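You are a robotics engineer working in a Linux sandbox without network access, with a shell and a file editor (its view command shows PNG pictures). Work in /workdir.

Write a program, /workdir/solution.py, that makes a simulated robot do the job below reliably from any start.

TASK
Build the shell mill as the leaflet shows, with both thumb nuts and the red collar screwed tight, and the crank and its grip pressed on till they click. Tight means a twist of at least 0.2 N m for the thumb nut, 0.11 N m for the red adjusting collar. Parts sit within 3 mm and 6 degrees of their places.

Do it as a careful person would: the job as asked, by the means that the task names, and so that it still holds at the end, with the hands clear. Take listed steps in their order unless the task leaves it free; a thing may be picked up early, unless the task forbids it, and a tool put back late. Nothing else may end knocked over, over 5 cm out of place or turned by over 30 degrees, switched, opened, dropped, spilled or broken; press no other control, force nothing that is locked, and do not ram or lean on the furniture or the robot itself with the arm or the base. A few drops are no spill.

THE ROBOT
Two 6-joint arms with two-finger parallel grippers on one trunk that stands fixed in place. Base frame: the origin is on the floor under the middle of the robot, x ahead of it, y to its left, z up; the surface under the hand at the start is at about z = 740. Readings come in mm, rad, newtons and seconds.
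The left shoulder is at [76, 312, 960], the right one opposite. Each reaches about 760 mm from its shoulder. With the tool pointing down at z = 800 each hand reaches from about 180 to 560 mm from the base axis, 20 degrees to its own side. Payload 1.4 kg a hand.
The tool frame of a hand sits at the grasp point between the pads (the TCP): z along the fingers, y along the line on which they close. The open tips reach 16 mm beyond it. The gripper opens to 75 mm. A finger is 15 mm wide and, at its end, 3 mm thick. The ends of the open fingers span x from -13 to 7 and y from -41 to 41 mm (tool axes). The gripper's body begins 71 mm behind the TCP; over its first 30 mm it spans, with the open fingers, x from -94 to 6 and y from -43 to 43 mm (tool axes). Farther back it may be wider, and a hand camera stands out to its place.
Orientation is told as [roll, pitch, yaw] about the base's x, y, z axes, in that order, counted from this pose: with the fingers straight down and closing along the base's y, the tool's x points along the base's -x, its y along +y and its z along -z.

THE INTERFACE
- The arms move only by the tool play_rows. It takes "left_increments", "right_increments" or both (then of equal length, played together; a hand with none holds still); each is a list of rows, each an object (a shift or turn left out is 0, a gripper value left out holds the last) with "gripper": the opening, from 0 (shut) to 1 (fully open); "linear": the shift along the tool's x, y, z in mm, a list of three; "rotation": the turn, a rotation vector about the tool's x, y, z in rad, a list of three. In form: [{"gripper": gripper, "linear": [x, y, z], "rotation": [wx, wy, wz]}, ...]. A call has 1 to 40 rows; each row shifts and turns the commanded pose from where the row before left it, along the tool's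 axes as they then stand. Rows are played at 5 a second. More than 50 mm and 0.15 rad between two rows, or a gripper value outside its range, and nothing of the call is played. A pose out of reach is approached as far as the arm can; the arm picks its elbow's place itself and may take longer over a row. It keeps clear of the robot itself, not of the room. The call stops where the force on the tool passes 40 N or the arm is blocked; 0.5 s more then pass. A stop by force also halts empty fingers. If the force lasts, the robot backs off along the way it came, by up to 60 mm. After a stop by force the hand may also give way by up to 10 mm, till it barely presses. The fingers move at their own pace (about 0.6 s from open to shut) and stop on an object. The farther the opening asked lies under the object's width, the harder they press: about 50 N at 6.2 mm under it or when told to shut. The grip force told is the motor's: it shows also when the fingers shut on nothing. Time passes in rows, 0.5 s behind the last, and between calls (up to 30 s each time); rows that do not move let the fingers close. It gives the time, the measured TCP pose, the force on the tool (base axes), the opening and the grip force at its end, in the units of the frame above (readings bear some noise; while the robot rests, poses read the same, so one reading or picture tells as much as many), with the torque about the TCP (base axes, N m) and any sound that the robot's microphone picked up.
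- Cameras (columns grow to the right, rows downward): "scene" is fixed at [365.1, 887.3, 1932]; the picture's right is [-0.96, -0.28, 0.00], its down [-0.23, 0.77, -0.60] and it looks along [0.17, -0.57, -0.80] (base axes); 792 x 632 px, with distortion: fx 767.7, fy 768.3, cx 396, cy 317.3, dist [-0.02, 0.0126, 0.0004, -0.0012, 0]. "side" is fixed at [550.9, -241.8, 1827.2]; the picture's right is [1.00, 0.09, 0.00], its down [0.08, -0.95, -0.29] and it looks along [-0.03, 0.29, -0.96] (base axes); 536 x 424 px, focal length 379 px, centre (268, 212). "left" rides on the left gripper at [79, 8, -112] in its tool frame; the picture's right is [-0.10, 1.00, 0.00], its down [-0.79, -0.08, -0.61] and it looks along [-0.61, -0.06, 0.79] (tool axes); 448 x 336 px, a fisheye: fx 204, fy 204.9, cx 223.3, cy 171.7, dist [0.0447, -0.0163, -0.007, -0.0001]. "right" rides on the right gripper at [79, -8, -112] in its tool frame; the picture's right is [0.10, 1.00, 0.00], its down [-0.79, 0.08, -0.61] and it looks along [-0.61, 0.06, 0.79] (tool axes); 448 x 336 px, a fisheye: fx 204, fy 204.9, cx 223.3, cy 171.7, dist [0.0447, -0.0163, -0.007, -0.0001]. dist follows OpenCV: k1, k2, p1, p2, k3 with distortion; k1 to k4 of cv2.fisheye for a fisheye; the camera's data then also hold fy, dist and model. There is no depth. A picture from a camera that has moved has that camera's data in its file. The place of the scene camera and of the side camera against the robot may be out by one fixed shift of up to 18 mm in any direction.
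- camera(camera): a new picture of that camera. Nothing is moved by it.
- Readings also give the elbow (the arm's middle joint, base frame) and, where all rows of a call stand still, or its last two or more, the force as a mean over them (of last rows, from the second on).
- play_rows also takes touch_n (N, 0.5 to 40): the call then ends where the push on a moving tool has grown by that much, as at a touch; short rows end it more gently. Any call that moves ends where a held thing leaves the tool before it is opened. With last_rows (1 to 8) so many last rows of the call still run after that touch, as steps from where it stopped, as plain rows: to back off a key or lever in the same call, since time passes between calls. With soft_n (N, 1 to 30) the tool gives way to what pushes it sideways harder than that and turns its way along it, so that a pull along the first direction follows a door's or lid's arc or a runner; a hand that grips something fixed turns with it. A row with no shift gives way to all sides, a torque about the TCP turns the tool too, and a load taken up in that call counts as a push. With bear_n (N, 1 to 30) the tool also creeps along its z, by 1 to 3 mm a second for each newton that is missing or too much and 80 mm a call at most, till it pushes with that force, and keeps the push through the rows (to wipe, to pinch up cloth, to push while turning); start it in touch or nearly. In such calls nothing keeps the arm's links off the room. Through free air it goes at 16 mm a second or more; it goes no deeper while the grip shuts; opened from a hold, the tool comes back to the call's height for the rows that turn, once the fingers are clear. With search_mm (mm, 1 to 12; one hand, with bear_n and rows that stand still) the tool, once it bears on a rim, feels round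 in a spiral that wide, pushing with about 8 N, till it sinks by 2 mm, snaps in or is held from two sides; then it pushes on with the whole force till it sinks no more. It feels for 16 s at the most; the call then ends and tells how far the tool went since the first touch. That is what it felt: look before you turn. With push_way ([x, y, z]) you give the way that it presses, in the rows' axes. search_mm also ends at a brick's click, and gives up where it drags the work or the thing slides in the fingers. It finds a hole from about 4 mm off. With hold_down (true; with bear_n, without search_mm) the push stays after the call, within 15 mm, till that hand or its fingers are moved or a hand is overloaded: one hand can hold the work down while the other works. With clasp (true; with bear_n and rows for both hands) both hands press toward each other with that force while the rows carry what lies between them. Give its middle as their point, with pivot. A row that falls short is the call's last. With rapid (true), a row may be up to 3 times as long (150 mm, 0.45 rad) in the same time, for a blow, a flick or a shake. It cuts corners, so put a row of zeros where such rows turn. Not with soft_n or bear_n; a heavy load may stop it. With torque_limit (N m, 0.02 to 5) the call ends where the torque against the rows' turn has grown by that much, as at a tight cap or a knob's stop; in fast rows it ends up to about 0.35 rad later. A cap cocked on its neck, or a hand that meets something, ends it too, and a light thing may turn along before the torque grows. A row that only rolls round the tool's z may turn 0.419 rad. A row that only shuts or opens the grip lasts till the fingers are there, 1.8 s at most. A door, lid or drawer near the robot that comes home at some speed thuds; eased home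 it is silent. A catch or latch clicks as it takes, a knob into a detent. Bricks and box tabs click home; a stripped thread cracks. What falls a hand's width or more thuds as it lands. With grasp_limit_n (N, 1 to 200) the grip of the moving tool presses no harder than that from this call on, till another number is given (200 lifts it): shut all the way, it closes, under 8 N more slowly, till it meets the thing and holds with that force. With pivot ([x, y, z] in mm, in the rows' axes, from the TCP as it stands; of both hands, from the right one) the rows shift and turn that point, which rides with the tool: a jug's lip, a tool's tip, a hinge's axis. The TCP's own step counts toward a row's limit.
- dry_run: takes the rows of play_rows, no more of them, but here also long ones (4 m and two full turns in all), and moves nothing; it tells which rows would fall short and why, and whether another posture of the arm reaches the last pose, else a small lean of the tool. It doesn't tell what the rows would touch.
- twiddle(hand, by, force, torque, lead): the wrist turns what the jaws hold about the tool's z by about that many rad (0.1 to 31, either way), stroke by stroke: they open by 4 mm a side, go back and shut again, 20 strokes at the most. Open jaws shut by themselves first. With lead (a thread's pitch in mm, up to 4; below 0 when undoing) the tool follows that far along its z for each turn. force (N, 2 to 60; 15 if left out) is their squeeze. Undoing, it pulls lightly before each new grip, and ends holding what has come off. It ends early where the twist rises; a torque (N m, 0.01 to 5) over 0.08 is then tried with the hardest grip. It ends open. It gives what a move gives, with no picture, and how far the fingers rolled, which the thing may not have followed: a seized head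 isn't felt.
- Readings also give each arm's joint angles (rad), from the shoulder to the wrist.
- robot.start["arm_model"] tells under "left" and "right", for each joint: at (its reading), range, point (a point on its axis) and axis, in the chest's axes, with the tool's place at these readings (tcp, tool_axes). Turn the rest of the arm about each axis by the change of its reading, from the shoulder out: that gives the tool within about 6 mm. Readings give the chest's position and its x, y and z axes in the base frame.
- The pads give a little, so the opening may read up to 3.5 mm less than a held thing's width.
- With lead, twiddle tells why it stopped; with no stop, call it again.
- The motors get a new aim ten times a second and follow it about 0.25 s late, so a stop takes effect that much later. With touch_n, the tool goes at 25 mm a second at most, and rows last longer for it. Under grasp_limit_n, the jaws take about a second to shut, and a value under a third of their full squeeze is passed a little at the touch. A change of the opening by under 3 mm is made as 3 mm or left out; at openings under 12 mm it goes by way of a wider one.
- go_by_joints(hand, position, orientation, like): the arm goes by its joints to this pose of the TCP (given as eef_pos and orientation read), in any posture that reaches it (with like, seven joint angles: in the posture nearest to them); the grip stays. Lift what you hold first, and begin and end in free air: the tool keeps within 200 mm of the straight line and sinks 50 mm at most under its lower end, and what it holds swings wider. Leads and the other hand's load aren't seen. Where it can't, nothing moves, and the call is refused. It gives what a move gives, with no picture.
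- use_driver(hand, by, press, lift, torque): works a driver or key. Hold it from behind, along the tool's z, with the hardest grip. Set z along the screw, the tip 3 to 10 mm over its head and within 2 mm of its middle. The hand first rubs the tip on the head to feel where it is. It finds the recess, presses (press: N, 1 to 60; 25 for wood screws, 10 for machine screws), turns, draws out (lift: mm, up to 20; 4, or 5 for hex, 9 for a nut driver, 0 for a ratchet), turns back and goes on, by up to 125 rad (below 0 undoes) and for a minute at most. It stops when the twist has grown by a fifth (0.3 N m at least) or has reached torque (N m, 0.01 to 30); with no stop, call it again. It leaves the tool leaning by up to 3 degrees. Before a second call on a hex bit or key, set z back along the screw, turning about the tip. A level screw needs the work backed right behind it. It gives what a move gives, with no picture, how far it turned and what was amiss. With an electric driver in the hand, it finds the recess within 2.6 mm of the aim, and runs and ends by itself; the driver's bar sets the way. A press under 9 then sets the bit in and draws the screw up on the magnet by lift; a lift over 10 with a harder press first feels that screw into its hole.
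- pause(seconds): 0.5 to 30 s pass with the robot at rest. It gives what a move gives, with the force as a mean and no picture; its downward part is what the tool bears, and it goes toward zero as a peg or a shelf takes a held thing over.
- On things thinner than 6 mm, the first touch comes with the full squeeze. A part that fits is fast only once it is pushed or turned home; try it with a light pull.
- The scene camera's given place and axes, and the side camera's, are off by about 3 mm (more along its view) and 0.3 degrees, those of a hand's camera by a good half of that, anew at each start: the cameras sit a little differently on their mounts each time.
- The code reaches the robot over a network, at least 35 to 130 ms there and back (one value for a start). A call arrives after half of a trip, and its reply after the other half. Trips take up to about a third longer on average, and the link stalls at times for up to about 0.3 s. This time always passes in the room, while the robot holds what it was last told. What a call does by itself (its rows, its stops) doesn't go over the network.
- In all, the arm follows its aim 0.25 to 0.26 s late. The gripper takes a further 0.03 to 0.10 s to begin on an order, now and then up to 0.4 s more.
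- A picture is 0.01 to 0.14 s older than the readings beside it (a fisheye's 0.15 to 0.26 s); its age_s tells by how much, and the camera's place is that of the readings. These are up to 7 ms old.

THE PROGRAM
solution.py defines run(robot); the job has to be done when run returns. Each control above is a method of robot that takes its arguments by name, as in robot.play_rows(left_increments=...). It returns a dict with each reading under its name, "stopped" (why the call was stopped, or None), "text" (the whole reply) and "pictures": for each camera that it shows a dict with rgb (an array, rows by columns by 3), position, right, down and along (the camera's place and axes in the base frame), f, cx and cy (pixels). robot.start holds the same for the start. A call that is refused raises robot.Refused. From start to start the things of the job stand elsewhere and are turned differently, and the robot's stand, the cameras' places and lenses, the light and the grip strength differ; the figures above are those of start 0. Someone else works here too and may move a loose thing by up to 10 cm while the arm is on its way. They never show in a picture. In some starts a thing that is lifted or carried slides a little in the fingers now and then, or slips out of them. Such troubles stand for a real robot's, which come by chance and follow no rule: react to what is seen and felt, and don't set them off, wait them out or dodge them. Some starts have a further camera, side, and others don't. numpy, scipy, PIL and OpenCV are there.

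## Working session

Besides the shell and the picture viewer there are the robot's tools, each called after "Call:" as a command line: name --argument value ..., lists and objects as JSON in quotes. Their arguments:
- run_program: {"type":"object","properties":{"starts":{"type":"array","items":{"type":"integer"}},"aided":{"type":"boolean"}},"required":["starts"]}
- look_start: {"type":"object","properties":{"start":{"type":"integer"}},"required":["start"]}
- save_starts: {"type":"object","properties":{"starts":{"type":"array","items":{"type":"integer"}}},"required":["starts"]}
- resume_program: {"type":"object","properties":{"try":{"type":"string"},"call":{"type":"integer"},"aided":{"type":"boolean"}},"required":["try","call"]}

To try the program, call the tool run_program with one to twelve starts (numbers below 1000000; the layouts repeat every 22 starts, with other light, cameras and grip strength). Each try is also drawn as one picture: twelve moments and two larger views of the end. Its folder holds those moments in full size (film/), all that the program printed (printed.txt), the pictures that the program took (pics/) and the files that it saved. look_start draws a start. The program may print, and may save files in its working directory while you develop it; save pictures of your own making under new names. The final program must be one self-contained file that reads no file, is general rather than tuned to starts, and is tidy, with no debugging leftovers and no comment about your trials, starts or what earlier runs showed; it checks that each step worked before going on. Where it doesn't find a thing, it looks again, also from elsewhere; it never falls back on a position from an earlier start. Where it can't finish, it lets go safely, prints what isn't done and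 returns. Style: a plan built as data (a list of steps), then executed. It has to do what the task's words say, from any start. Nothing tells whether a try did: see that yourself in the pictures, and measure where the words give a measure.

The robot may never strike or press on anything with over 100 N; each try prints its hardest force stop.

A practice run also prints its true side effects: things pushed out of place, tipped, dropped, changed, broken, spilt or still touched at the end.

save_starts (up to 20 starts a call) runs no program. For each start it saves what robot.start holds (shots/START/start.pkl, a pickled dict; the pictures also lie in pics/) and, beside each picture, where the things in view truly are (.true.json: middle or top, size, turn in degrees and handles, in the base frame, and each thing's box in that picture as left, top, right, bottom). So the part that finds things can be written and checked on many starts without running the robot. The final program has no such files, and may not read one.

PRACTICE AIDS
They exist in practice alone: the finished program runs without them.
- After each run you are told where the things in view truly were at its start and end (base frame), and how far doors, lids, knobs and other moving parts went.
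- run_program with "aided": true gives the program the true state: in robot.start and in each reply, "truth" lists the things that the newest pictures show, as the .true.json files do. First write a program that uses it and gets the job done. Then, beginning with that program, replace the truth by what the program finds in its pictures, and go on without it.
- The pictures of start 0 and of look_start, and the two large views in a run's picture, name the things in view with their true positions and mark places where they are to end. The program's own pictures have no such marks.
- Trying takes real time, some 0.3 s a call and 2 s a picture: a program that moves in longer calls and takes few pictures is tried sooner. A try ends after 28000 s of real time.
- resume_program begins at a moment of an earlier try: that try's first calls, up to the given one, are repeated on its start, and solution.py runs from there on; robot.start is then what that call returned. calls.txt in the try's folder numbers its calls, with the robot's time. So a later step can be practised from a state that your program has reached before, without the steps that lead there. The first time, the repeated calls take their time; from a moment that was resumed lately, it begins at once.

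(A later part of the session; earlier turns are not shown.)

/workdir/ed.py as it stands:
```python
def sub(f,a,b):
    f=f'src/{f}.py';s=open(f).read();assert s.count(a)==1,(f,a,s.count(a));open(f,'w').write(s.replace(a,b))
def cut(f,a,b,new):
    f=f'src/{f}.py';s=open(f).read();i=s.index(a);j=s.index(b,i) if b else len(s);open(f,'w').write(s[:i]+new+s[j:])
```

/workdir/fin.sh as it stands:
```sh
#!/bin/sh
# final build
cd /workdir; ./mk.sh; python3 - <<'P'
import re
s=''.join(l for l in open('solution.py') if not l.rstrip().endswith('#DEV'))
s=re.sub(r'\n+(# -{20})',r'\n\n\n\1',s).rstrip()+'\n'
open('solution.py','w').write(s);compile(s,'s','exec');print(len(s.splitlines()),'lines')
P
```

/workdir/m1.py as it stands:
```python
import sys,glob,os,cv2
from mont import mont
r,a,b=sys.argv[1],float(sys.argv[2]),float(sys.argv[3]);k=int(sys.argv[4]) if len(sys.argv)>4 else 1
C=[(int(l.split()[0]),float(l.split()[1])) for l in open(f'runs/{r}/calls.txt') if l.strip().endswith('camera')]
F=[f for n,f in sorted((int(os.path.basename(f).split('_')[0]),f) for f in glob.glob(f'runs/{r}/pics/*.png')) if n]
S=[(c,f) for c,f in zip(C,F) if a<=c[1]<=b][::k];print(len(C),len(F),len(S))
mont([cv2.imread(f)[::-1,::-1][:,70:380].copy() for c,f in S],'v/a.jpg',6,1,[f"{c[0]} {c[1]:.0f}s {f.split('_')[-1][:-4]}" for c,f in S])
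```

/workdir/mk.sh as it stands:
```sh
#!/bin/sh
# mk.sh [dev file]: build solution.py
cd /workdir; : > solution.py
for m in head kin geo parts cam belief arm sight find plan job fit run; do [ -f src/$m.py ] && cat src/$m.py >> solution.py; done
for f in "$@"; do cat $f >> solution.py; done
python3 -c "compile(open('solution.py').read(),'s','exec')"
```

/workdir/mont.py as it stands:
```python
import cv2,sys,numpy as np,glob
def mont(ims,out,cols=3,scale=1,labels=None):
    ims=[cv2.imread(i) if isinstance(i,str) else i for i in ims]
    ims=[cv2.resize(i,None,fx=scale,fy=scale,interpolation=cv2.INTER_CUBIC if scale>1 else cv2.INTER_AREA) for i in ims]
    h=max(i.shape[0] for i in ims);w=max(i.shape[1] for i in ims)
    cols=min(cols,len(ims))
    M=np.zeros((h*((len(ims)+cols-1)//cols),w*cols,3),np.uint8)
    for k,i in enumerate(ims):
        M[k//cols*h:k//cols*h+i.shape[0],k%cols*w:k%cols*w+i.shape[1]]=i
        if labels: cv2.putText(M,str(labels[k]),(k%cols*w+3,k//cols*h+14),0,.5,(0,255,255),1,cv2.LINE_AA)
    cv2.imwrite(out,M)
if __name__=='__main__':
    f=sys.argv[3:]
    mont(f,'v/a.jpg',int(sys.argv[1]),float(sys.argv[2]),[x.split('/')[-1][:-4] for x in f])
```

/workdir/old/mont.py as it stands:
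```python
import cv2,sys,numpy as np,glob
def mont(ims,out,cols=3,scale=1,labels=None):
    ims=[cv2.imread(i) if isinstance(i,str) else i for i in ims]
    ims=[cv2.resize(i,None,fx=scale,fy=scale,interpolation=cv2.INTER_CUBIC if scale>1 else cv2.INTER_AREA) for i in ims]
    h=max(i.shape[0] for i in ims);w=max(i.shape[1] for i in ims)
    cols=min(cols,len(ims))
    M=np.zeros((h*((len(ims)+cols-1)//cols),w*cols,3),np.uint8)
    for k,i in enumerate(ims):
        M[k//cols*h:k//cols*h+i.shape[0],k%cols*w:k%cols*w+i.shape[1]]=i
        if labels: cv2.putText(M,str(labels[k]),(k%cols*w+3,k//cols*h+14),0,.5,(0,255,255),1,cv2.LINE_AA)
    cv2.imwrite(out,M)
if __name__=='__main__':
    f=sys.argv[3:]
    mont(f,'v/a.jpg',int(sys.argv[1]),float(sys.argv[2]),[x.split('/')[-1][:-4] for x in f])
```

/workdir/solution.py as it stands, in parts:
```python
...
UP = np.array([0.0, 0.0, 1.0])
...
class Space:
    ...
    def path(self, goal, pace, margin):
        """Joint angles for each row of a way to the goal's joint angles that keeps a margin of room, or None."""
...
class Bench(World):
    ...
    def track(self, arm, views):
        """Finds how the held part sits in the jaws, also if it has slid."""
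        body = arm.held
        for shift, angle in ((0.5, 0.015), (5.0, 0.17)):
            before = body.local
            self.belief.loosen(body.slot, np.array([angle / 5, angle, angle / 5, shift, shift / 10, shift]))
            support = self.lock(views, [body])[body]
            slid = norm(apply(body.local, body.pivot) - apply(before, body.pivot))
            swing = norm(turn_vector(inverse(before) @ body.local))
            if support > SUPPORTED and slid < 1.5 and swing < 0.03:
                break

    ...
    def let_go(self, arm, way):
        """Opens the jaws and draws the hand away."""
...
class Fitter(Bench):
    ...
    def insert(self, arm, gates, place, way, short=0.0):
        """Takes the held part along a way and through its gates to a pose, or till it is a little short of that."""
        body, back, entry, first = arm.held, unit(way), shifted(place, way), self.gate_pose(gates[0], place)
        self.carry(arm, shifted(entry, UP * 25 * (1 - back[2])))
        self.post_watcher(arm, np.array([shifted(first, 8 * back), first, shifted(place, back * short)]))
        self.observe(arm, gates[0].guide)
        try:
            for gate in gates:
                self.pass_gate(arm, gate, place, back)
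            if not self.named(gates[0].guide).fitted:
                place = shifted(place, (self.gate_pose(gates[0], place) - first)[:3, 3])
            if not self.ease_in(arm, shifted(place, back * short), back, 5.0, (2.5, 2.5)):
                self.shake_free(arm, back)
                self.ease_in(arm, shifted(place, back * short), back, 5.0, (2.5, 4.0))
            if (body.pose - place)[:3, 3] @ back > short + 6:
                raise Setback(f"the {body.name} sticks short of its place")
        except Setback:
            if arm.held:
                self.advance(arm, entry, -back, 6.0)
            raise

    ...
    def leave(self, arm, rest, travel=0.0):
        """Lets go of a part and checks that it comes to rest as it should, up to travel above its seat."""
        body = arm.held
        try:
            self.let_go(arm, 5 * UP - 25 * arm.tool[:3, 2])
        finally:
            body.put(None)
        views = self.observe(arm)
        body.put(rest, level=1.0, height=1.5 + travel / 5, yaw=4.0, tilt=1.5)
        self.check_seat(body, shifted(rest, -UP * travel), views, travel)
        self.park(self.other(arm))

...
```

View /workdir/v/a.jpg

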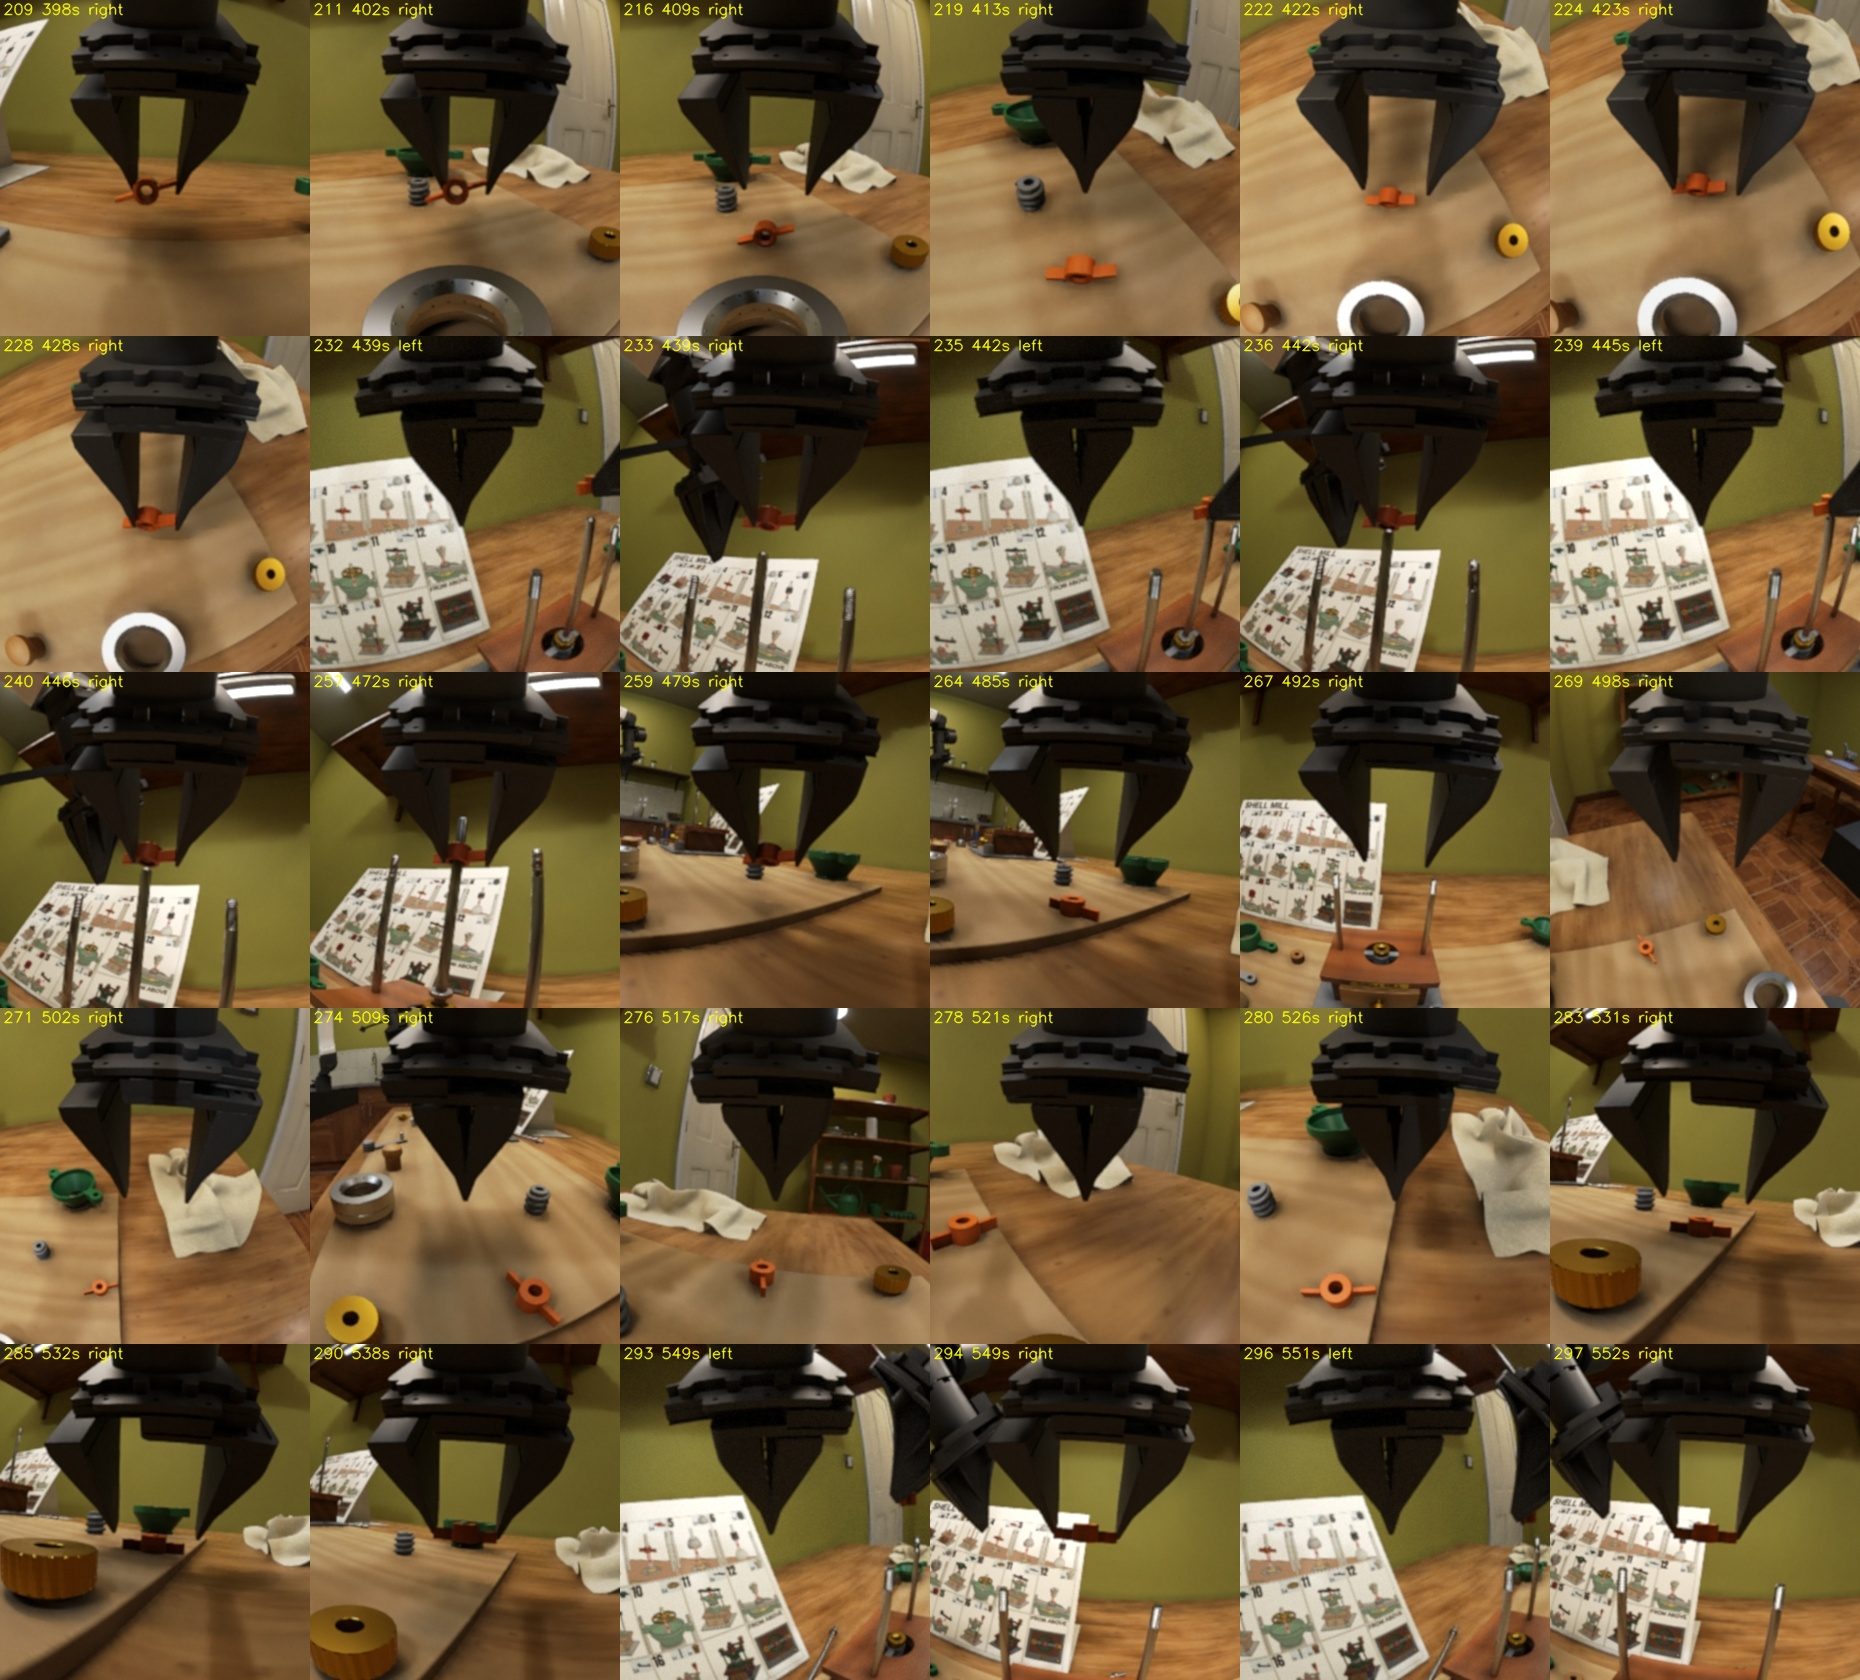

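```bash
cd /workdir && for r in 036 038 040 047 048 050; do echo -n "$r: "; for d in runs/${r}_*; do a=$(stat -c %Y $d/solution.py); b=$(stat -c %Y $d/film.png); c=$(stat -c %W $d); echo -n "$(date -u -d @$b +%H:%M) "; done; echo " sol $(date -u -d @$a +%H:%M)"; done; stat -c '%y' old/final_c.py old/final_b.py; grep -hE "sticks short" runs/0[345]*/printed.txt runs/0[2345]*/log.txt | sed 's/.*Setback: //' | sort | uniq -c; grep -lE "(sweeper|cone|worm|guard) sticks short" runs/*/printed.txt runs/*/log.txt
cat > m2.py <<'E'
import sys,glob,os,cv2
from mont import mont
ims=[];lb=[]
for d in sorted(glob.glob(f'runs/{sys.argv[1]}_*')):
    F=[f for n,f in sorted((int(os.path.basename(f).split('_')[0]),f) for f in glob.glob(f'{d}/pics/*.png'))]
    for f in F[-2:]: ims.append(cv2.imread(f)[::-1,::-1].copy());lb.append(d[-4:])
mont(ims,'v/a.jpg',4,1,lb)
E
python3 m2.py 050
```

```text
036: 00:00 00:00 00:00 00:00 00:00 00:00 00:00 00:00 00:00 00:00  sol 08:07
038: 00:00 00:00 00:00 00:00 00:00 00:00 00:00 00:00 00:00 00:00 00:00 00:00  sol 09:20
040: 00:00 00:00 00:00 00:00 00:00 00:00 00:00 00:00 00:00 00:00 00:00 00:00  sol 10:51
047: 00:00 00:00 00:00 00:00 00:00 00:00 00:00 00:00 00:00 00:00  sol 13:10
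048: 00:00 00:00 00:00 00:00 00:00 00:00 00:00 00:00 00:00 00:00 00:00 00:00  sol 14:15
050: 00:00 00:00 00:00 00:00 00:00 00:00 00:00 00:00 00:00 00:00 00:00 00:00  sol 19:19
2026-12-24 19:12:03.052236884 +0000
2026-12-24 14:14:39.544256601 +0000
      1 the bridge sticks short of its place
      1 the drawer sticks short of its place
      4 the spindle sticks short of its place
      3 the sweeper sticks short of its place
runs/040_start1002/printed.txt
runs/050_start3026/printed.txt
runs/033_start12/log.txt
```

View /workdir/v/a.jpg

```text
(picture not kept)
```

```bash
cd /workdir && grep -B14 "sweeper sticks short" runs/033_start12/log.txt | cut -c1-120; python3 - <<'E'
from ed import *
sub('fit','''        """Takes the held part along a way and through its gates to a pose, or till it is a little short of that."""
''','''        """Takes the held part along a way and through its gates to a pose, or till it is a little short of that.

        A part that binds on the spindle stays there to slide down when let go: drawn back, it would lift it out."""
''')
sub('fit','''            if (body.pose - place)[:3, 3] @ back > short + 6:
''','''            threaded = gates[-1].guide == "spindle" and (first - body.pose)[2, 3] > 7
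            if not threaded and (body.pose - place)[:3, 3] @ back > short + 6:
''')
sub('fit','''        body = arm.held
        try:
            self.let_go(arm, 5 * UP''','''        body, fall = arm.held, (arm.held.pose - rest)[2, 3]
        try:
            self.let_go(arm, 5 * UP''')
sub('fit','height=1.5 + travel / 5, yaw=4.0, tilt=1.5)','height=1.5 + travel / 5, yaw=4.0 if fall < 60 else 30.0, tilt=1.5)')
E
./fin.sh && python3 lint.py; awk 'length>120{print FILENAME": "FNR": "length}' solution.py; diff old/final_c.py solution.py; grep -n "self.leave(" solution.py; cp solution.py old/final_d.py; rm -rf old/src_051; cp -r src old/src_051
```

```text
[236]   guide 0.60 [  0.08   0.12 207.25]
[236]   gate miss [-0.47 -1.78  2.87] [-0.25  0.06 -0.51]
[240]   track 0.47 slid 0.2 0.4
[240]   guide 0.59 [  0.18   0.05 207.28]
[240]   gate miss [0.54 1.16 3.18] [-0.16 -0.17  0.15]
[241]   sink [ 0.53 -0.01  0.9 ] [ 0.08 -0.19 -0.06]
[242]   sink [  3.86   2.55 115.29] [ 1.01 -1.77  0.16]
[243]   bore [  1.78  -0.05 115.63]
[244]   sink [  3.31   1.86 114.43] [ 0.99 -1.83  0.09]
[245]   bore [  1.23   0.07 115.11]
[246]   sink [  3.86   1.6  113.76] [ 0.98 -1.76 -0.16]
[247]   bore [  0.34   0.35 114.19]
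[248]   sink [  3.8    1.42 113.25] [ 1.02 -1.93 -0.18]
[248]   lowered [  3.78   1.46 195.25] short 0.0
[249] Setback: the sweeper sticks short of its place
2785 lines
unused local motion {'lens'}
unused local gather {'step'}
attrs never read set()
defs never used {'press', 'screw'}
globals never read set()
2384c2384,2386
<         """Takes the held part along a way and through its gates to a pose, or till it is a little short of that."""
---
>         """Takes the held part along a way and through its gates to a pose, or till it is a little short of that.
> 
>         A part that binds on the spindle stays there to slide down when let go: drawn back, it would lift it out."""
2397c2399,2400
<             if (body.pose - place)[:3, 3] @ back > short + 6:
---
>             threaded = gates[-1].guide == "spindle" and (first - body.pose)[2, 3] > 7
>             if not threaded and (body.pose - place)[:3, 3] @ back > short + 6:
2426c2429
<         body = arm.held
---
>         body, fall = arm.held, (arm.held.pose - rest)[2, 3]
2432c2435
<         body.put(rest, level=1.0, height=1.5 + travel / 5, yaw=4.0, tilt=1.5)
---
>         body.put(rest, level=1.0, height=1.5 + travel / 5, yaw=4.0 if fall < 60 else 30.0, tilt=1.5)
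2448:                self.leave(move.arm, seat)
2488:            self.leave(move.arm, move.place, step.travel)
2501:        self.leave(arm, places[costs.argmin()])
```

Call:
run_program --starts '[3036,3037,3038,3039,3040,3041,3042,3043,3044,3045,3048,3070]'

```text
start 3036: the program ran to its end; ended at 1766 s after 1144 calls; force stops 0; side effects: none; picture: runs/051_start3036/film.png
truly, at the start (base frame, mm): meal drawer middle [550.0, -130.0, 771.0], turned -90.0 degrees; brass foot bush middle [332.0, -1.0, 759.0], turned -8.0 degrees; mill spindle middle [580.0, 195.0, 822.0], turned -90.0 degrees; orange sweeper middle [342.0, -148.0, 755.0], turned 129.0 degrees; cone burr middle [452.0, 273.0, 761.0], turned 81.0 degrees; feed worm middle [347.0, -246.0, 761.0], turned 78.0 degrees; burr housing middle [590.0, 310.0, 765.0], turned -90.0 degrees; ring burr middle [415.0, -260.0, 762.0], turned -90.0 degrees; green hopper middle [549.0, -320.0, 769.0], turned -5.0 degrees; finger guard middle [465.0, 354.0, 756.0], turned 121.0 degrees; mill bridge middle [619.0, 468.0, 759.0], turned -82.0 degrees; white top bush middle [543.0, 197.0, 760.0], turned 46.0 degrees; burr brush middle [540.0, 420.0, 794.0], turned -90.0 degrees; thumb nut middle [386.0, 66.0, 756.0], turned 133.0 degrees; thumb nut middle [351.0, 212.0, 756.0], turned 139.0 degrees; red adjusting collar middle [363.0, 410.0, 760.0], turned -59.0 degrees
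truly, at the end (base frame, mm): meal drawer middle [534.0, 49.0, 779.0], turned -90.0 degrees; brass foot bush middle [555.0, 50.0, 817.0], turned -71.0 degrees; mill spindle middle [555.0, 49.0, 883.0], turned -102.0 degrees; orange sweeper middle [555.0, 50.0, 837.0], turned 90.0 degrees; cone burr middle [555.0, 49.0, 855.0], turned 57.0 degrees; feed worm middle [555.0, 49.0, 879.0], turned 113.0 degrees; burr housing middle [555.0, 50.0, 833.0], turned -90.0 degrees; ring burr middle [555.0, 50.0, 856.0], turned -48.0 degrees; green hopper middle [555.0, 50.0, 889.0], turned 89.0 degrees; finger guard middle [555.0, 49.0, 899.0], turned 90.0 degrees; mill bridge middle [555.0, 50.0, 919.0], turned -90.0 degrees; white top bush middle [555.0, 49.0, 926.0], turned 21.0 degrees; burr brush middle [483.0, -24.0, 802.0], turned -90.0 degrees; thumb nut middle [555.0, 108.0, 926.0], turned -153.0 degrees; thumb nut middle [555.0, -8.0, 926.0], turned 1.0 degrees; red adjusting collar middle [555.0, 50.0, 932.0], turned -114.0 degrees
Setback: the crank has swung aside
The mill is built.

start 3037: the program ran to its end; ended at 1942 s after 1186 calls; force stops 0; side effects: none; picture: runs/051_start3037/film.png
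truly, at the start (base frame, mm): meal drawer middle [500.0, -80.0, 771.0], turned -90.0 degrees; brass foot bush middle [260.0, 210.0, 750.0], turned 3.0 degrees; mill spindle middle [530.0, 245.0, 822.0], turned -90.0 degrees; orange sweeper middle [311.0, -51.0, 755.0], turned -160.0 degrees; cone burr middle [386.0, 299.0, 761.0], turned -59.0 degrees; feed worm middle [622.0, -153.0, 751.0], turned 105.0 degrees; burr housing middle [586.0, 401.0, 765.0], turned -85.0 degrees; ring burr middle [295.0, -114.0, 762.0], turned 98.0 degrees; green hopper middle [573.0, -299.0, 769.0], turned -102.0 degrees; finger guard middle [434.0, 420.0, 756.0], turned 177.0 degrees; mill bridge middle [299.0, 459.0, 759.0], turned -99.0 degrees; white top bush middle [628.0, 76.0, 751.0], turned 170.0 degrees; burr brush middle [490.0, 470.0, 794.0], turned -90.0 degrees; thumb nut middle [260.0, 62.0, 749.0], turned -157.0 degrees; thumb nut middle [359.0, 197.0, 756.0], turned 83.0 degrees; red adjusting collar middle [298.0, 329.0, 760.0], turned -67.0 degrees
truly, at the end (base frame, mm): meal drawer middle [484.0, 100.0, 779.0], turned -90.0 degrees; brass foot bush middle [505.0, 100.0, 817.0], turned 85.0 degrees; mill spindle middle [505.0, 100.0, 883.0], turned -104.0 degrees; orange sweeper middle [505.0, 100.0, 837.0], turned -92.0 degrees; cone burr middle [505.0, 100.0, 855.0], turned -112.0 degrees; feed worm middle [505.0, 100.0, 879.0], turned -100.0 degrees; burr housing middle [505.0, 99.0, 833.0], turned -90.0 degrees; ring burr middle [506.0, 99.0, 856.0], turned 149.0 degrees; green hopper middle [505.0, 100.0, 889.0], turned -90.0 degrees; finger guard middle [505.0, 99.0, 899.0], turned 146.0 degrees; mill bridge middle [505.0, 100.0, 919.0], turned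 -90.0 degrees; white top bush middle [505.0, 100.0, 926.0], turned -166.0 degrees; burr brush middle [432.0, 26.0, 802.0], turned 8.0 degrees; thumb nut middle [505.0, 42.0, 926.0], turned -8.0 degrees; thumb nut middle [505.0, 158.0, 926.0], turned 96.0 degrees; red adjusting collar middle [505.0, 100.0, 932.0], turned -172.0 degrees
Setback: the left nut has been moved
Setback: the crank has swung aside
Setback: the crank has swung aside
Setback: the left arm finds no clear way
The mill is built.

start 3038: the program ran to its end; ended at 3204 s after 1229 calls; force stops 0; side effects: none; picture: runs/051_start3038/film.png
truly, at the start (base frame, mm): meal drawer middle [626.0, -214.0, 771.0], turned 1.0 degrees; brass foot bush middle [437.0, -92.0, 759.0], turned 62.0 degrees; mill spindle middle [580.0, 95.0, 822.0], turned -90.0 degrees; orange sweeper middle [326.0, -206.0, 755.0], turned -23.0 degrees; cone burr middle [370.0, 160.0, 761.0], turned 105.0 degrees; feed worm middle [375.0, -460.0, 761.0], turned -72.0 degrees; burr housing middle [424.0, 349.0, 765.0], turned -26.0 degrees; ring burr middle [471.0, -437.0, 762.0], turned -160.0 degrees; green hopper middle [657.0, -415.0, 766.0], turned -5.0 degrees; finger guard middle [625.0, 366.0, 756.0], turned 135.0 degrees; mill bridge middle [573.0, 164.0, 759.0], turned 22.0 degrees; white top bush middle [413.0, 2.0, 760.0], turned -150.0 degrees; burr brush middle [540.0, 320.0, 794.0], turned -90.0 degrees; thumb nut middle [677.0, -60.0, 747.0], turned 81.0 degrees; thumb nut middle [334.0, 9.0, 756.0], turned -54.0 degrees; red adjusting collar middle [341.0, 242.0, 760.0], turned -32.0 degrees
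truly, at the end (base frame, mm): meal drawer middle [534.0, -50.0, 779.0], turned -90.0 degrees; brass foot bush middle [555.0, -50.0, 819.0], turned 105.0 degrees; mill spindle middle [546.0, -58.0, 884.0], turned -131.0 degrees; orange sweeper middle [774.0, -56.0, 749.0], turned -92.0 degrees; cone burr middle [370.0, 160.0, 761.0], turned 105.0 degrees; feed worm middle [375.0, -460.0, 761.0], turned -72.0 degrees; burr housing middle [424.0, 349.0, 765.0], turned -26.0 degrees; ring burr middle [471.0, -437.0, 762.0], turned -160.0 degrees; green hopper middle [657.0, -415.0, 766.0], turned -5.0 degrees; finger guard middle [625.0, 366.0, 756.0], turned 135.0 degrees; mill bridge middle [573.0, 164.0, 759.0], turned 22.0 degrees; white top bush middle [372.0, -299.0, 760.0], turned 172.0 degrees; burr brush middle [540.0, 320.0, 794.0], turned -90.0 degrees; thumb nut middle [662.0, -207.0, 747.0], turned 75.0 degrees; thumb nut middle [334.0, 9.0, 756.0], turned -54.0 degrees; red adjusting collar middle [341.0, 242.0, 760.0], turned -32.0 degrees
Setback: the sweeper doesn't sit in its place
Setback: no grasp brings the sweeper to its place
Setback: no grasp brings the sweeper to its place
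Setback: no grasp brings the sweeper to its place
Setback: no grasp brings the sweeper to its place
Setback: no grasp brings the sweeper to its place
Setback: no grasp brings the sweeper to its place
Setback: no grasp brings the sweeper to its place
Setback: no grasp brings the sweeper to its place
Setback: the sweeper isn't to be seen
Setback: no grasp brings the sweeper to its place
Setback: no grasp brings the sweeper to its place
Not done: lower (sweeper), lower (cone), lower (worm), lower (housing), lower (ring), lower (hopper), lower (guard), lower (bridge), lower (top), screw (left nut), screw (right nut), screw (left nut), screw (collar), press (crank), lower (brush), press (grip)

start 3039: the program ran to its end; ended at 2093 s after 1296 calls; force stops 0; side effects: none; picture: runs/051_start3039/film.png
truly, at the start (base frame, mm): meal drawer middle [597.0, -183.0, 771.0], turned 144.0 degrees; brass foot bush middle [681.0, -45.0, 750.0], turned 58.0 degrees; mill spindle middle [580.0, 145.0, 822.0], turned -90.0 degrees; orange sweeper middle [333.0, -221.0, 755.0], turned 150.0 degrees; cone burr middle [371.0, 216.0, 761.0], turned -115.0 degrees; feed worm middle [472.0, -288.0, 761.0], turned 113.0 degrees; burr housing middle [578.0, 252.0, 765.0], turned 82.0 degrees; ring burr middle [375.0, -310.0, 762.0], turned 4.0 degrees; green hopper middle [590.0, -359.0, 769.0], turned 136.0 degrees; finger guard middle [332.0, 318.0, 756.0], turned -29.0 degrees; mill bridge middle [485.0, 262.0, 759.0], turned 92.0 degrees; white top bush middle [513.0, 160.0, 760.0], turned 6.0 degrees; burr brush middle [540.0, 370.0, 794.0], turned -90.0 degrees; thumb nut middle [394.0, -66.0, 756.0], turned -89.0 degrees; thumb nut middle [311.0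, 4.0, 749.0], turned 18.0 degrees; red adjusting collar middle [467.0, 424.0, 760.0], turned 8.0 degrees
truly, at the end (base frame, mm): meal drawer middle [534.0, 0.0, 779.0], turned -90.0 degrees; brass foot bush middle [555.0, 0.0, 817.0], turned 81.0 degrees; mill spindle middle [555.0, -1.0, 883.0], turned -110.0 degrees; orange sweeper middle [554.0, 0.0, 837.0], turned 90.0 degrees; cone burr middle [555.0, -1.0, 855.0], turned -163.0 degrees; feed worm middle [555.0, -1.0, 879.0], turned 134.0 degrees; burr housing middle [555.0, -1.0, 833.0], turned 90.0 degrees; ring burr middle [554.0, -1.0, 856.0], turned 53.0 degrees; green hopper middle [555.0, 0.0, 889.0], turned -90.0 degrees; finger guard middle [555.0, -1.0, 899.0], turned -91.0 degrees; mill bridge middle [555.0, -1.0, 919.0], turned 90.0 degrees; white top bush middle [555.0, -1.0, 926.0], turned 10.0 degrees; burr brush middle [482.0, -75.0, 802.0], turned -91.0 degrees; thumb nut middle [555.0, 58.0, 926.0], turned -58.0 degrees; thumb nut middle [555.0, -58.0, 926.0], turned -109.0 degrees; red adjusting collar middle [555.0, -1.0, 932.0], turned -50.0 degrees
Setback: the foot has slipped out of the jaws
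The mill is built.

start 3040: the program ran to its end; ended at 1836 s after 1107 calls; force stops 0; side effects: none; picture: runs/051_start3040/film.png
truly, at the start (base frame, mm): meal drawer middle [631.0, -153.0, 771.0], turned -71.0 degrees; brass foot bush middle [441.0, -13.0, 759.0], turned 178.0 degrees; mill spindle middle [580.0, 195.0, 822.0], turned -90.0 degrees; orange sweeper middle [324.0, -262.0, 755.0], turned -148.0 degrees; cone burr middle [401.0, 500.0, 758.0], turned 153.0 degrees; feed worm middle [506.0, -242.0, 761.0], turned 81.0 degrees; burr housing middle [590.0, 310.0, 765.0], turned -90.0 degrees; ring burr middle [406.0, -181.0, 762.0], turned -178.0 degrees; green hopper middle [656.0, -318.0, 766.0], turned 37.0 degrees; finger guard middle [432.0, 284.0, 756.0], turned 132.0 degrees; mill bridge middle [505.0, 310.0, 759.0], turned -90.0 degrees; white top bush middle [628.0, 208.0, 760.0], turned 59.0 degrees; burr brush middle [540.0, 420.0, 794.0], turned -90.0 degrees; thumb nut middle [323.0, -28.0, 756.0], turned 172.0 degrees; thumb nut middle [341.0, 35.0, 756.0], turned -35.0 degrees; red adjusting collar middle [340.0, 306.0, 760.0], turned -102.0 degrees
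truly, at the end (base frame, mm): meal drawer middle [534.0, 49.0, 779.0], turned -90.0 degrees; brass foot bush middle [555.0, 50.0, 817.0], turned 144.0 degrees; mill spindle middle [555.0, 50.0, 883.0], turned -110.0 degrees; orange sweeper middle [555.0, 50.0, 837.0], turned -92.0 degrees; feed worm middle [555.0, 49.0, 879.0], turned 89.0 degrees; burr housing middle [555.0, 50.0, 833.0], turned -90.0 degrees; ring burr middle [555.0, 50.0, 856.0], turned -146.0 degrees; green hopper middle [555.0, 51.0, 889.0], turned 90.0 degrees; finger guard middle [555.0, 49.0, 899.0], turned 89.0 degrees; mill bridge middle [555.0, 50.0, 919.0], turned -90.0 degrees; white top bush middle [555.0, 49.0, 926.0], turned 68.0 degrees; burr brush middle [482.0, -24.0, 802.0], turned -90.0 degrees; thumb nut middle [555.0, 108.0, 926.0], turned -154.0 degrees; thumb nut middle [555.0, -8.0, 926.0], turned -83.0 degrees; red adjusting collar middle [555.0, 50.0, 932.0], turned -118.0 degrees; mill crank middle [555.0, 13.0, 955.0], turned -90.0 degrees
The mill is built.

start 3041: the program ran to its end; ended at 2123 s after 1356 calls; force stops 0; side effects: none; picture: runs/051_start3041/film.png
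truly, at the start (base frame, mm): meal drawer middle [550.0, -230.0, 771.0], turned -90.0 degrees; brass foot bush middle [413.0, -86.0, 759.0], turned -98.0 degrees; mill spindle middle [580.0, 95.0, 822.0], turned -90.0 degrees; orange sweeper middle [354.0, -206.0, 755.0], turned -179.0 degrees; cone burr middle [449.0, 383.0, 761.0], turned 38.0 degrees; feed worm middle [353.0, -287.0, 761.0], turned -71.0 degrees; burr housing middle [590.0, 210.0, 765.0], turned -90.0 degrees; ring burr middle [333.0, -378.0, 762.0], turned 156.0 degrees; green hopper middle [629.0, -438.0, 769.0], turned 122.0 degrees; finger guard middle [351.0, 261.0, 756.0], turned 59.0 degrees; mill bridge middle [505.0, 210.0, 759.0], turned -90.0 degrees; white top bush middle [538.0, 91.0, 760.0], turned 40.0 degrees; burr brush middle [540.0, 320.0, 794.0], turned -90.0 degrees; thumb nut middle [341.0, 2.0, 756.0], turned 151.0 degrees; thumb nut middle [353.0, 53.0, 756.0], turned 61.0 degrees; red adjusting collar middle [435.0, 256.0, 760.0], turned 143.0 degrees
truly, at the end (base frame, mm): meal drawer middle [535.0, -50.0, 779.0], turned -90.0 degrees; brass foot bush middle [556.0, -50.0, 817.0], turned -88.0 degrees; mill spindle middle [556.0, -51.0, 883.0], turned -102.0 degrees; orange sweeper middle [556.0, -50.0, 837.0], turned -97.0 degrees; cone burr middle [556.0, -50.0, 855.0], turned 20.0 degrees; feed worm middle [556.0, -51.0, 879.0], turned -44.0 degrees; burr housing middle [556.0, -50.0, 833.0], turned -90.0 degrees; ring burr middle [556.0, -50.0, 856.0], turned 118.0 degrees; green hopper middle [556.0, -51.0, 889.0], turned -90.0 degrees; finger guard middle [556.0, -51.0, 899.0], turned 29.0 degrees; mill bridge middle [556.0, -50.0, 919.0], turned -90.0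 degrees; white top bush middle [556.0, -51.0, 926.0], turned 67.0 degrees; burr brush middle [482.0, -124.0, 802.0], turned -88.0 degrees; thumb nut middle [556.0, -108.0, 926.0], turned 35.0 degrees; thumb nut middle [556.0, 8.0, 926.0], turned 46.0 degrees; red adjusting collar middle [556.0, -50.0, 932.0], turned 107.0 degrees
Setback: the bridge doesn't go on
Setback: the bridge doesn't go on
The mill is built.

start 3042: the program ran to its end; ended at 1987 s after 1247 calls; force stops 0; side effects: none; picture: runs/051_start3042/film.png
truly, at the start (base frame, mm): meal drawer middle [623.0, -251.0, 771.0], turned 180.0 degrees; brass foot bush middle [356.0, 44.0, 759.0], turned 35.0 degrees; mill spindle middle [580.0, 95.0, 822.0], turned -90.0 degrees; orange sweeper middle [430.0, -470.0, 755.0], turned -129.0 degrees; cone burr middle [374.0, 157.0, 761.0], turned 90.0 degrees; feed worm middle [361.0, -216.0, 761.0], turned 93.0 degrees; burr housing middle [596.0, 238.0, 765.0], turned -93.0 degrees; ring burr middle [352.0, -467.0, 762.0], turned -94.0 degrees; green hopper middle [576.0, -453.0, 769.0], turned 139.0 degrees; finger guard middle [462.0, 273.0, 756.0], turned -15.0 degrees; mill bridge middle [355.0, 299.0, 759.0], turned -81.0 degrees; white top bush middle [652.0, 80.0, 751.0], turned -58.0 degrees; burr brush middle [540.0, 320.0, 794.0], turned -90.0 degrees; thumb nut middle [343.0, 93.0, 756.0], turned -46.0 degrees; thumb nut middle [415.0, -100.0, 756.0], turned -128.0 degrees; red adjusting collar middle [477.0, 169.0, 760.0], turned 120.0 degrees
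truly, at the end (base frame, mm): meal drawer middle [534.0, -50.0, 779.0], turned -90.0 degrees; brass foot bush middle [555.0, -50.0, 817.0], turned -23.0 degrees; mill spindle middle [555.0, -51.0, 883.0], turned -103.0 degrees; cone burr middle [555.0, -50.0, 855.0], turned 30.0 degrees; feed worm middle [555.0, -51.0, 879.0], turned 139.0 degrees; burr housing middle [555.0, -51.0, 833.0], turned -90.0 degrees; ring burr middle [555.0, -51.0, 856.0], turned -104.0 degrees; green hopper middle [555.0, -50.0, 889.0], turned -90.0 degrees; finger guard middle [555.0, -51.0, 899.0], turned -32.0 degrees; mill bridge middle [556.0, -50.0, 919.0], turned -90.0 degrees; white top bush middle [556.0, -51.0, 926.0], turned -69.0 degrees; burr brush middle [481.0, -124.0, 802.0], turned -94.0 degrees; thumb nut middle [555.0, -108.0, 926.0], turned 168.0 degrees; thumb nut middle [555.0, 8.0, 926.0], turned -65.0 degrees; red adjusting collar middle [556.0, -50.0, 932.0], turned 117.0 degrees; mill crank middle [554.0, -87.0, 955.0], turned -91.0 degrees
Setback: the crank has swung aside
The mill is built.

start 3043: the program ran to its end; ended at 2019 s after 1183 calls; force stops 0; side effects: none; picture: runs/051_start3043/film.png
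truly, at the start (base frame, mm): meal drawer middle [550.0, -280.0, 771.0], turned -90.0 degrees; brass foot bush middle [418.0, -148.0, 759.0], turned 170.0 degrees; mill spindle middle [580.0, 45.0, 822.0], turned -90.0 degrees; orange sweeper middle [348.0, -335.0, 755.0], turned -149.0 degrees; cone burr middle [463.0, 205.0, 761.0], turned -40.0 degrees; feed worm middle [290.0, -226.0, 751.0], turned 78.0 degrees; burr housing middle [416.0, 359.0, 762.0], turned -3.0 degrees; ring burr middle [353.0, -504.0, 762.0], turned 164.0 degrees; green hopper middle [589.0, -459.0, 769.0], turned 122.0 degrees; finger guard middle [337.0, 210.0, 756.0], turned 25.0 degrees; mill bridge middle [561.0, 144.0, 759.0], turned 175.0 degrees; white top bush middle [587.0, 95.0, 760.0], turned -175.0 degrees; burr brush middle [540.0, 270.0, 794.0], turned -90.0 degrees; thumb nut middle [342.0, 39.0, 756.0], turned 4.0 degrees; thumb nut middle [328.0, -53.0, 756.0], turned -120.0 degrees; red adjusting collar middle [617.0, 224.0, 760.0], turned 95.0 degrees
truly, at the end (base frame, mm): meal drawer middle [534.0, -99.0, 779.0], turned -90.0 degrees; brass foot bush middle [555.0, -100.0, 817.0], turned 108.0 degrees; mill spindle middle [555.0, -100.0, 883.0], turned -91.0 degrees; orange sweeper middle [555.0, -100.0, 837.0], turned -92.0 degrees; cone burr middle [555.0, -100.0, 855.0], turned -88.0 degrees; feed worm middle [555.0, -100.0, 879.0], turned 144.0 degrees; burr housing middle [554.0, -100.0, 833.0], turned -90.0 degrees; ring burr middle [554.0, -100.0, 856.0], turned -140.0 degrees; green hopper middle [555.0, -100.0, 889.0], turned -90.0 degrees; finger guard middle [555.0, -100.0, 899.0], turned 31.0 degrees; mill bridge middle [555.0, -100.0, 919.0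], turned 90.0 degrees; white top bush middle [555.0, -100.0, 926.0], turned 155.0 degrees; burr brush middle [482.0, -174.0, 802.0], turned -61.0 degrees; thumb nut middle [555.0, -42.0, 926.0], turned -48.0 degrees; thumb nut middle [555.0, -158.0, 926.0], turned 176.0 degrees; red adjusting collar middle [555.0, -100.0, 932.0], turned -8.0 degrees
The mill is built.

start 3044: the program ran to its end; ended at 2064 s after 1246 calls; force stops 0; side effects: none; picture: runs/051_start3044/film.png
truly, at the start (base frame, mm): meal drawer middle [513.0, -130.0, 771.0], turned 106.0 degrees; brass foot bush middle [520.0, 239.0, 759.0], turned -8.0 degrees; mill spindle middle [530.0, 195.0, 822.0], turned -90.0 degrees; orange sweeper middle [322.0, -347.0, 755.0], turned -100.0 degrees; cone burr middle [285.0, 246.0, 761.0], turned -130.0 degrees; feed worm middle [289.0, -287.0, 761.0], turned -154.0 degrees; burr housing middle [426.0, 463.0, 765.0], turned -88.0 degrees; ring burr middle [365.0, -260.0, 762.0], turned -90.0 degrees; green hopper middle [510.0, -312.0, 769.0], turned 20.0 degrees; finger guard middle [310.0, 330.0, 756.0], turned -127.0 degrees; mill bridge middle [455.0, 310.0, 759.0], turned -90.0 degrees; white top bush middle [603.0, -1.0, 751.0], turned 149.0 degrees; burr brush middle [490.0, 420.0, 794.0], turned -90.0 degrees; thumb nut middle [600.0, 208.0, 749.0], turned -76.0 degrees; thumb nut middle [319.0, 2.0, 756.0], turned 72.0 degrees; red adjusting collar middle [539.0, 444.0, 760.0], turned -8.0 degrees
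truly, at the end (base frame, mm): meal drawer middle [484.0, 51.0, 779.0], turned -90.0 degrees; brass foot bush middle [505.0, 50.0, 817.0], turned 21.0 degrees; mill spindle middle [505.0, 50.0, 883.0], turned -111.0 degrees; orange sweeper middle [505.0, 51.0, 837.0], turned -90.0 degrees; cone burr middle [505.0, 50.0, 855.0], turned 169.0 degrees; feed worm middle [505.0, 50.0, 879.0], turned -100.0 degrees; burr housing middle [505.0, 50.0, 833.0], turned -90.0 degrees; ring burr middle [504.0, 50.0, 856.0], turned -51.0 degrees; green hopper middle [505.0, 51.0, 889.0], turned 90.0 degrees; finger guard middle [505.0, 49.0, 899.0], turned -151.0 degrees; mill bridge middle [505.0, 50.0, 919.0], turned -90.0 degrees; white top bush middle [505.0, 50.0, 926.0], turned 171.0 degrees; burr brush middle [432.0, -24.0, 802.0], turned -100.0 degrees; thumb nut middle [505.0, -8.0, 926.0], turned -161.0 degrees; thumb nut middle [505.0, 108.0, 926.0], turned 50.0 degrees; red adjusting collar middle [505.0, 50.0, 932.0], turned -6.0 degrees
Setback: stopped in row 5 (left hand): the arm was blocked; the commanded pose is now the measured one
Setback: the collar has been moved
The mill is built.

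start 3045: the program ran to its end; ended at 2202 s after 1315 calls; force stops 0; side effects: none; picture: runs/051_start3045/film.png
truly, at the start (base frame, mm): meal drawer middle [500.0, -230.0, 771.0], turned -90.0 degrees; brass foot bush middle [307.0, 42.0, 759.0], turned -75.0 degrees; mill spindle middle [530.0, 95.0, 822.0], turned -90.0 degrees; orange sweeper middle [256.0, -166.0, 746.0], turned 91.0 degrees; cone burr middle [263.0, 155.0, 759.0], turned 39.0 degrees; feed worm middle [436.0, -385.0, 761.0], turned 111.0 degrees; burr housing middle [562.0, 369.0, 765.0], turned 105.0 degrees; ring burr middle [390.0, -315.0, 762.0], turned -69.0 degrees; green hopper middle [314.0, -474.0, 769.0], turned 86.0 degrees; finger guard middle [348.0, 218.0, 756.0], turned -20.0 degrees; mill bridge middle [512.0, 173.0, 759.0], turned -17.0 degrees; white top bush middle [302.0, 1.0, 760.0], turned -73.0 degrees; burr brush middle [490.0, 320.0, 794.0], turned -90.0 degrees; thumb nut middle [621.0, -125.0, 747.0], turned -75.0 degrees; thumb nut middle [370.0, -102.0, 756.0], turned -179.0 degrees; red adjusting collar middle [382.0, 401.0, 757.0], turned 136.0 degrees
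truly, at the end (base frame, mm): meal drawer middle [484.0, -49.0, 779.0], turned -90.0 degrees; brass foot bush middle [505.0, -50.0, 817.0], turned -148.0 degrees; mill spindle middle [505.0, -50.0, 883.0], turned -107.0 degrees; orange sweeper middle [505.0, -50.0, 837.0], turned 86.0 degrees; cone burr middle [505.0, -50.0, 855.0], turned -123.0 degrees; feed worm middle [505.0, -50.0, 879.0], turned 131.0 degrees; burr housing middle [505.0, -50.0, 833.0], turned 90.0 degrees; ring burr middle [504.0, -51.0, 856.0], turned -95.0 degrees; green hopper middle [505.0, -51.0, 889.0], turned -90.0 degrees; finger guard middle [505.0, -51.0, 899.0], turned -34.0 degrees; mill bridge middle [505.0, -50.0, 919.0], turned -90.0 degrees; white top bush middle [505.0, -50.0, 926.0], turned -163.0 degrees; burr brush middle [432.0, -124.0, 802.0], turned -90.0 degrees; thumb nut middle [505.0, -108.0, 926.0], turned -133.0 degrees; thumb nut middle [505.0, 8.0, 926.0], turned -159.0 degrees; red adjusting collar middle [505.0, -50.0, 932.0], turned 0.0 degrees
Setback: the right nut has been moved
Setback: the top doesn't go on
The mill is built.

start 3048: the program ran to its end; ended at 1906 s after 1175 calls; force stops 0; side effects: none; picture: runs/051_start3048/film.png
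truly, at the start (base frame, mm): meal drawer middle [550.0, -180.0, 771.0], turned -90.0 degrees; brass foot bush middle [344.0, 84.0, 759.0], turned 153.0 degrees; mill spindle middle [580.0, 145.0, 822.0], turned -90.0 degrees; orange sweeper middle [657.0, -174.0, 749.0], turned -94.0 degrees; cone burr middle [454.0, 200.0, 761.0], turned 115.0 degrees; feed worm middle [508.0, -330.0, 761.0], turned 63.0 degrees; burr housing middle [590.0, 260.0, 765.0], turned -90.0 degrees; ring burr middle [349.0, -305.0, 762.0], turned -35.0 degrees; green hopper middle [628.0, -362.0, 769.0], turned -128.0 degrees; finger guard middle [363.0, 278.0, 756.0], turned -121.0 degrees; mill bridge middle [505.0, 260.0, 759.0], turned -90.0 degrees; white top bush middle [400.0, 89.0, 760.0], turned 176.0 degrees; burr brush middle [540.0, 370.0, 794.0], turned -90.0 degrees; thumb nut middle [375.0, 37.0, 756.0], turned 160.0 degrees; thumb nut middle [365.0, 190.0, 756.0], turned 65.0 degrees; red adjusting collar middle [422.0, 422.0, 760.0], turned -135.0 degrees
truly, at the end (base frame, mm): meal drawer middle [534.0, 1.0, 779.0], turned -90.0 degrees; brass foot bush middle [555.0, 0.0, 817.0], turned 100.0 degrees; mill spindle middle [555.0, 0.0, 883.0], turned -90.0 degrees; orange sweeper middle [555.0, 0.0, 837.0], turned -94.0 degrees; cone burr middle [555.0, 0.0, 855.0], turned 115.0 degrees; feed worm middle [555.0, 0.0, 879.0], turned 75.0 degrees; burr housing middle [555.0, 0.0, 833.0], turned -90.0 degrees; ring burr middle [555.0, 0.0, 856.0], turned 32.0 degrees; green hopper middle [555.0, 0.0, 889.0], turned -90.0 degrees; finger guard middle [555.0, -1.0, 899.0], turned -149.0 degrees; mill bridge middle [555.0, 0.0, 919.0], turned -90.0 degrees; white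 top bush middle [555.0, 0.0, 926.0], turned 170.0 degrees; burr brush middle [482.0, -74.0, 802.0], turned -89.0 degrees; thumb nut middle [555.0, 58.0, 926.0], turned 158.0 degrees; thumb nut middle [555.0, -58.0, 926.0], turned -31.0 degrees; red adjusting collar middle [555.0, 0.0, 932.0], turned 162.0 degrees
Setback: the top doesn't go on
The mill is built.

start 3070: the program ran to its end; ended at 1848 s after 1133 calls; force stops 0; side effects: none; picture: runs/051_start3070/film.png
truly, at the start (base frame, mm): meal drawer middle [550.0, -180.0, 771.0], turned -90.0 degrees; brass foot bush middle [344.0, 84.0, 759.0], turned 153.0 degrees; mill spindle middle [580.0, 145.0, 822.0], turned -90.0 degrees; orange sweeper middle [657.0, -174.0, 749.0], turned -94.0 degrees; cone burr middle [454.0, 200.0, 761.0], turned 116.0 degrees; feed worm middle [508.0, -330.0, 761.0], turned 63.0 degrees; burr housing middle [590.0, 260.0, 765.0], turned -90.0 degrees; ring burr middle [349.0, -305.0, 762.0], turned -35.0 degrees; green hopper middle [628.0, -362.0, 769.0], turned -128.0 degrees; finger guard middle [363.0, 278.0, 756.0], turned -121.0 degrees; mill bridge middle [505.0, 260.0, 759.0], turned -90.0 degrees; white top bush middle [400.0, 89.0, 760.0], turned 176.0 degrees; burr brush middle [540.0, 370.0, 794.0], turned -90.0 degrees; thumb nut middle [375.0, 37.0, 756.0], turned 160.0 degrees; thumb nut middle [365.0, 190.0, 756.0], turned 66.0 degrees; red adjusting collar middle [422.0, 422.0, 760.0], turned -135.0 degrees
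truly, at the end (base frame, mm): meal drawer middle [534.0, 0.0, 779.0], turned -90.0 degrees; brass foot bush middle [555.0, 0.0, 817.0], turned 99.0 degrees; mill spindle middle [555.0, 0.0, 883.0], turned -85.0 degrees; orange sweeper middle [555.0, 0.0, 837.0], turned -98.0 degrees; cone burr middle [555.0, 0.0, 855.0], turned 103.0 degrees; feed worm middle [555.0, 0.0, 879.0], turned 64.0 degrees; burr housing middle [555.0, 0.0, 833.0], turned -90.0 degrees; ring burr middle [556.0, 0.0, 856.0], turned 50.0 degrees; green hopper middle [555.0, 0.0, 889.0], turned -90.0 degrees; finger guard middle [555.0, -1.0, 899.0], turned -152.0 degrees; mill bridge middle [555.0, 0.0, 919.0], turned -90.0 degrees; white top bush middle [555.0, -1.0, 926.0], turned 174.0 degrees; burr brush middle [483.0, -74.0, 802.0], turned -90.0 degrees; thumb nut middle [555.0, -58.0, 926.0], turned 55.0 degrees; thumb nut middle [555.0, 58.0, 926.0], turned 58.0 degrees; red adjusting collar middle [555.0, 0.0, 932.0], turned 170.0 degrees
The mill is built.
```

```bash
cd /workdir; python3 m2.py 051; cp v/a.jpg v/b.jpg; python3 m1.py 051_start3038 480 660
```

```text
533 533 33
```

View /workdir/v/a.jpg

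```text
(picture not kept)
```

View /workdir/v/b.jpg

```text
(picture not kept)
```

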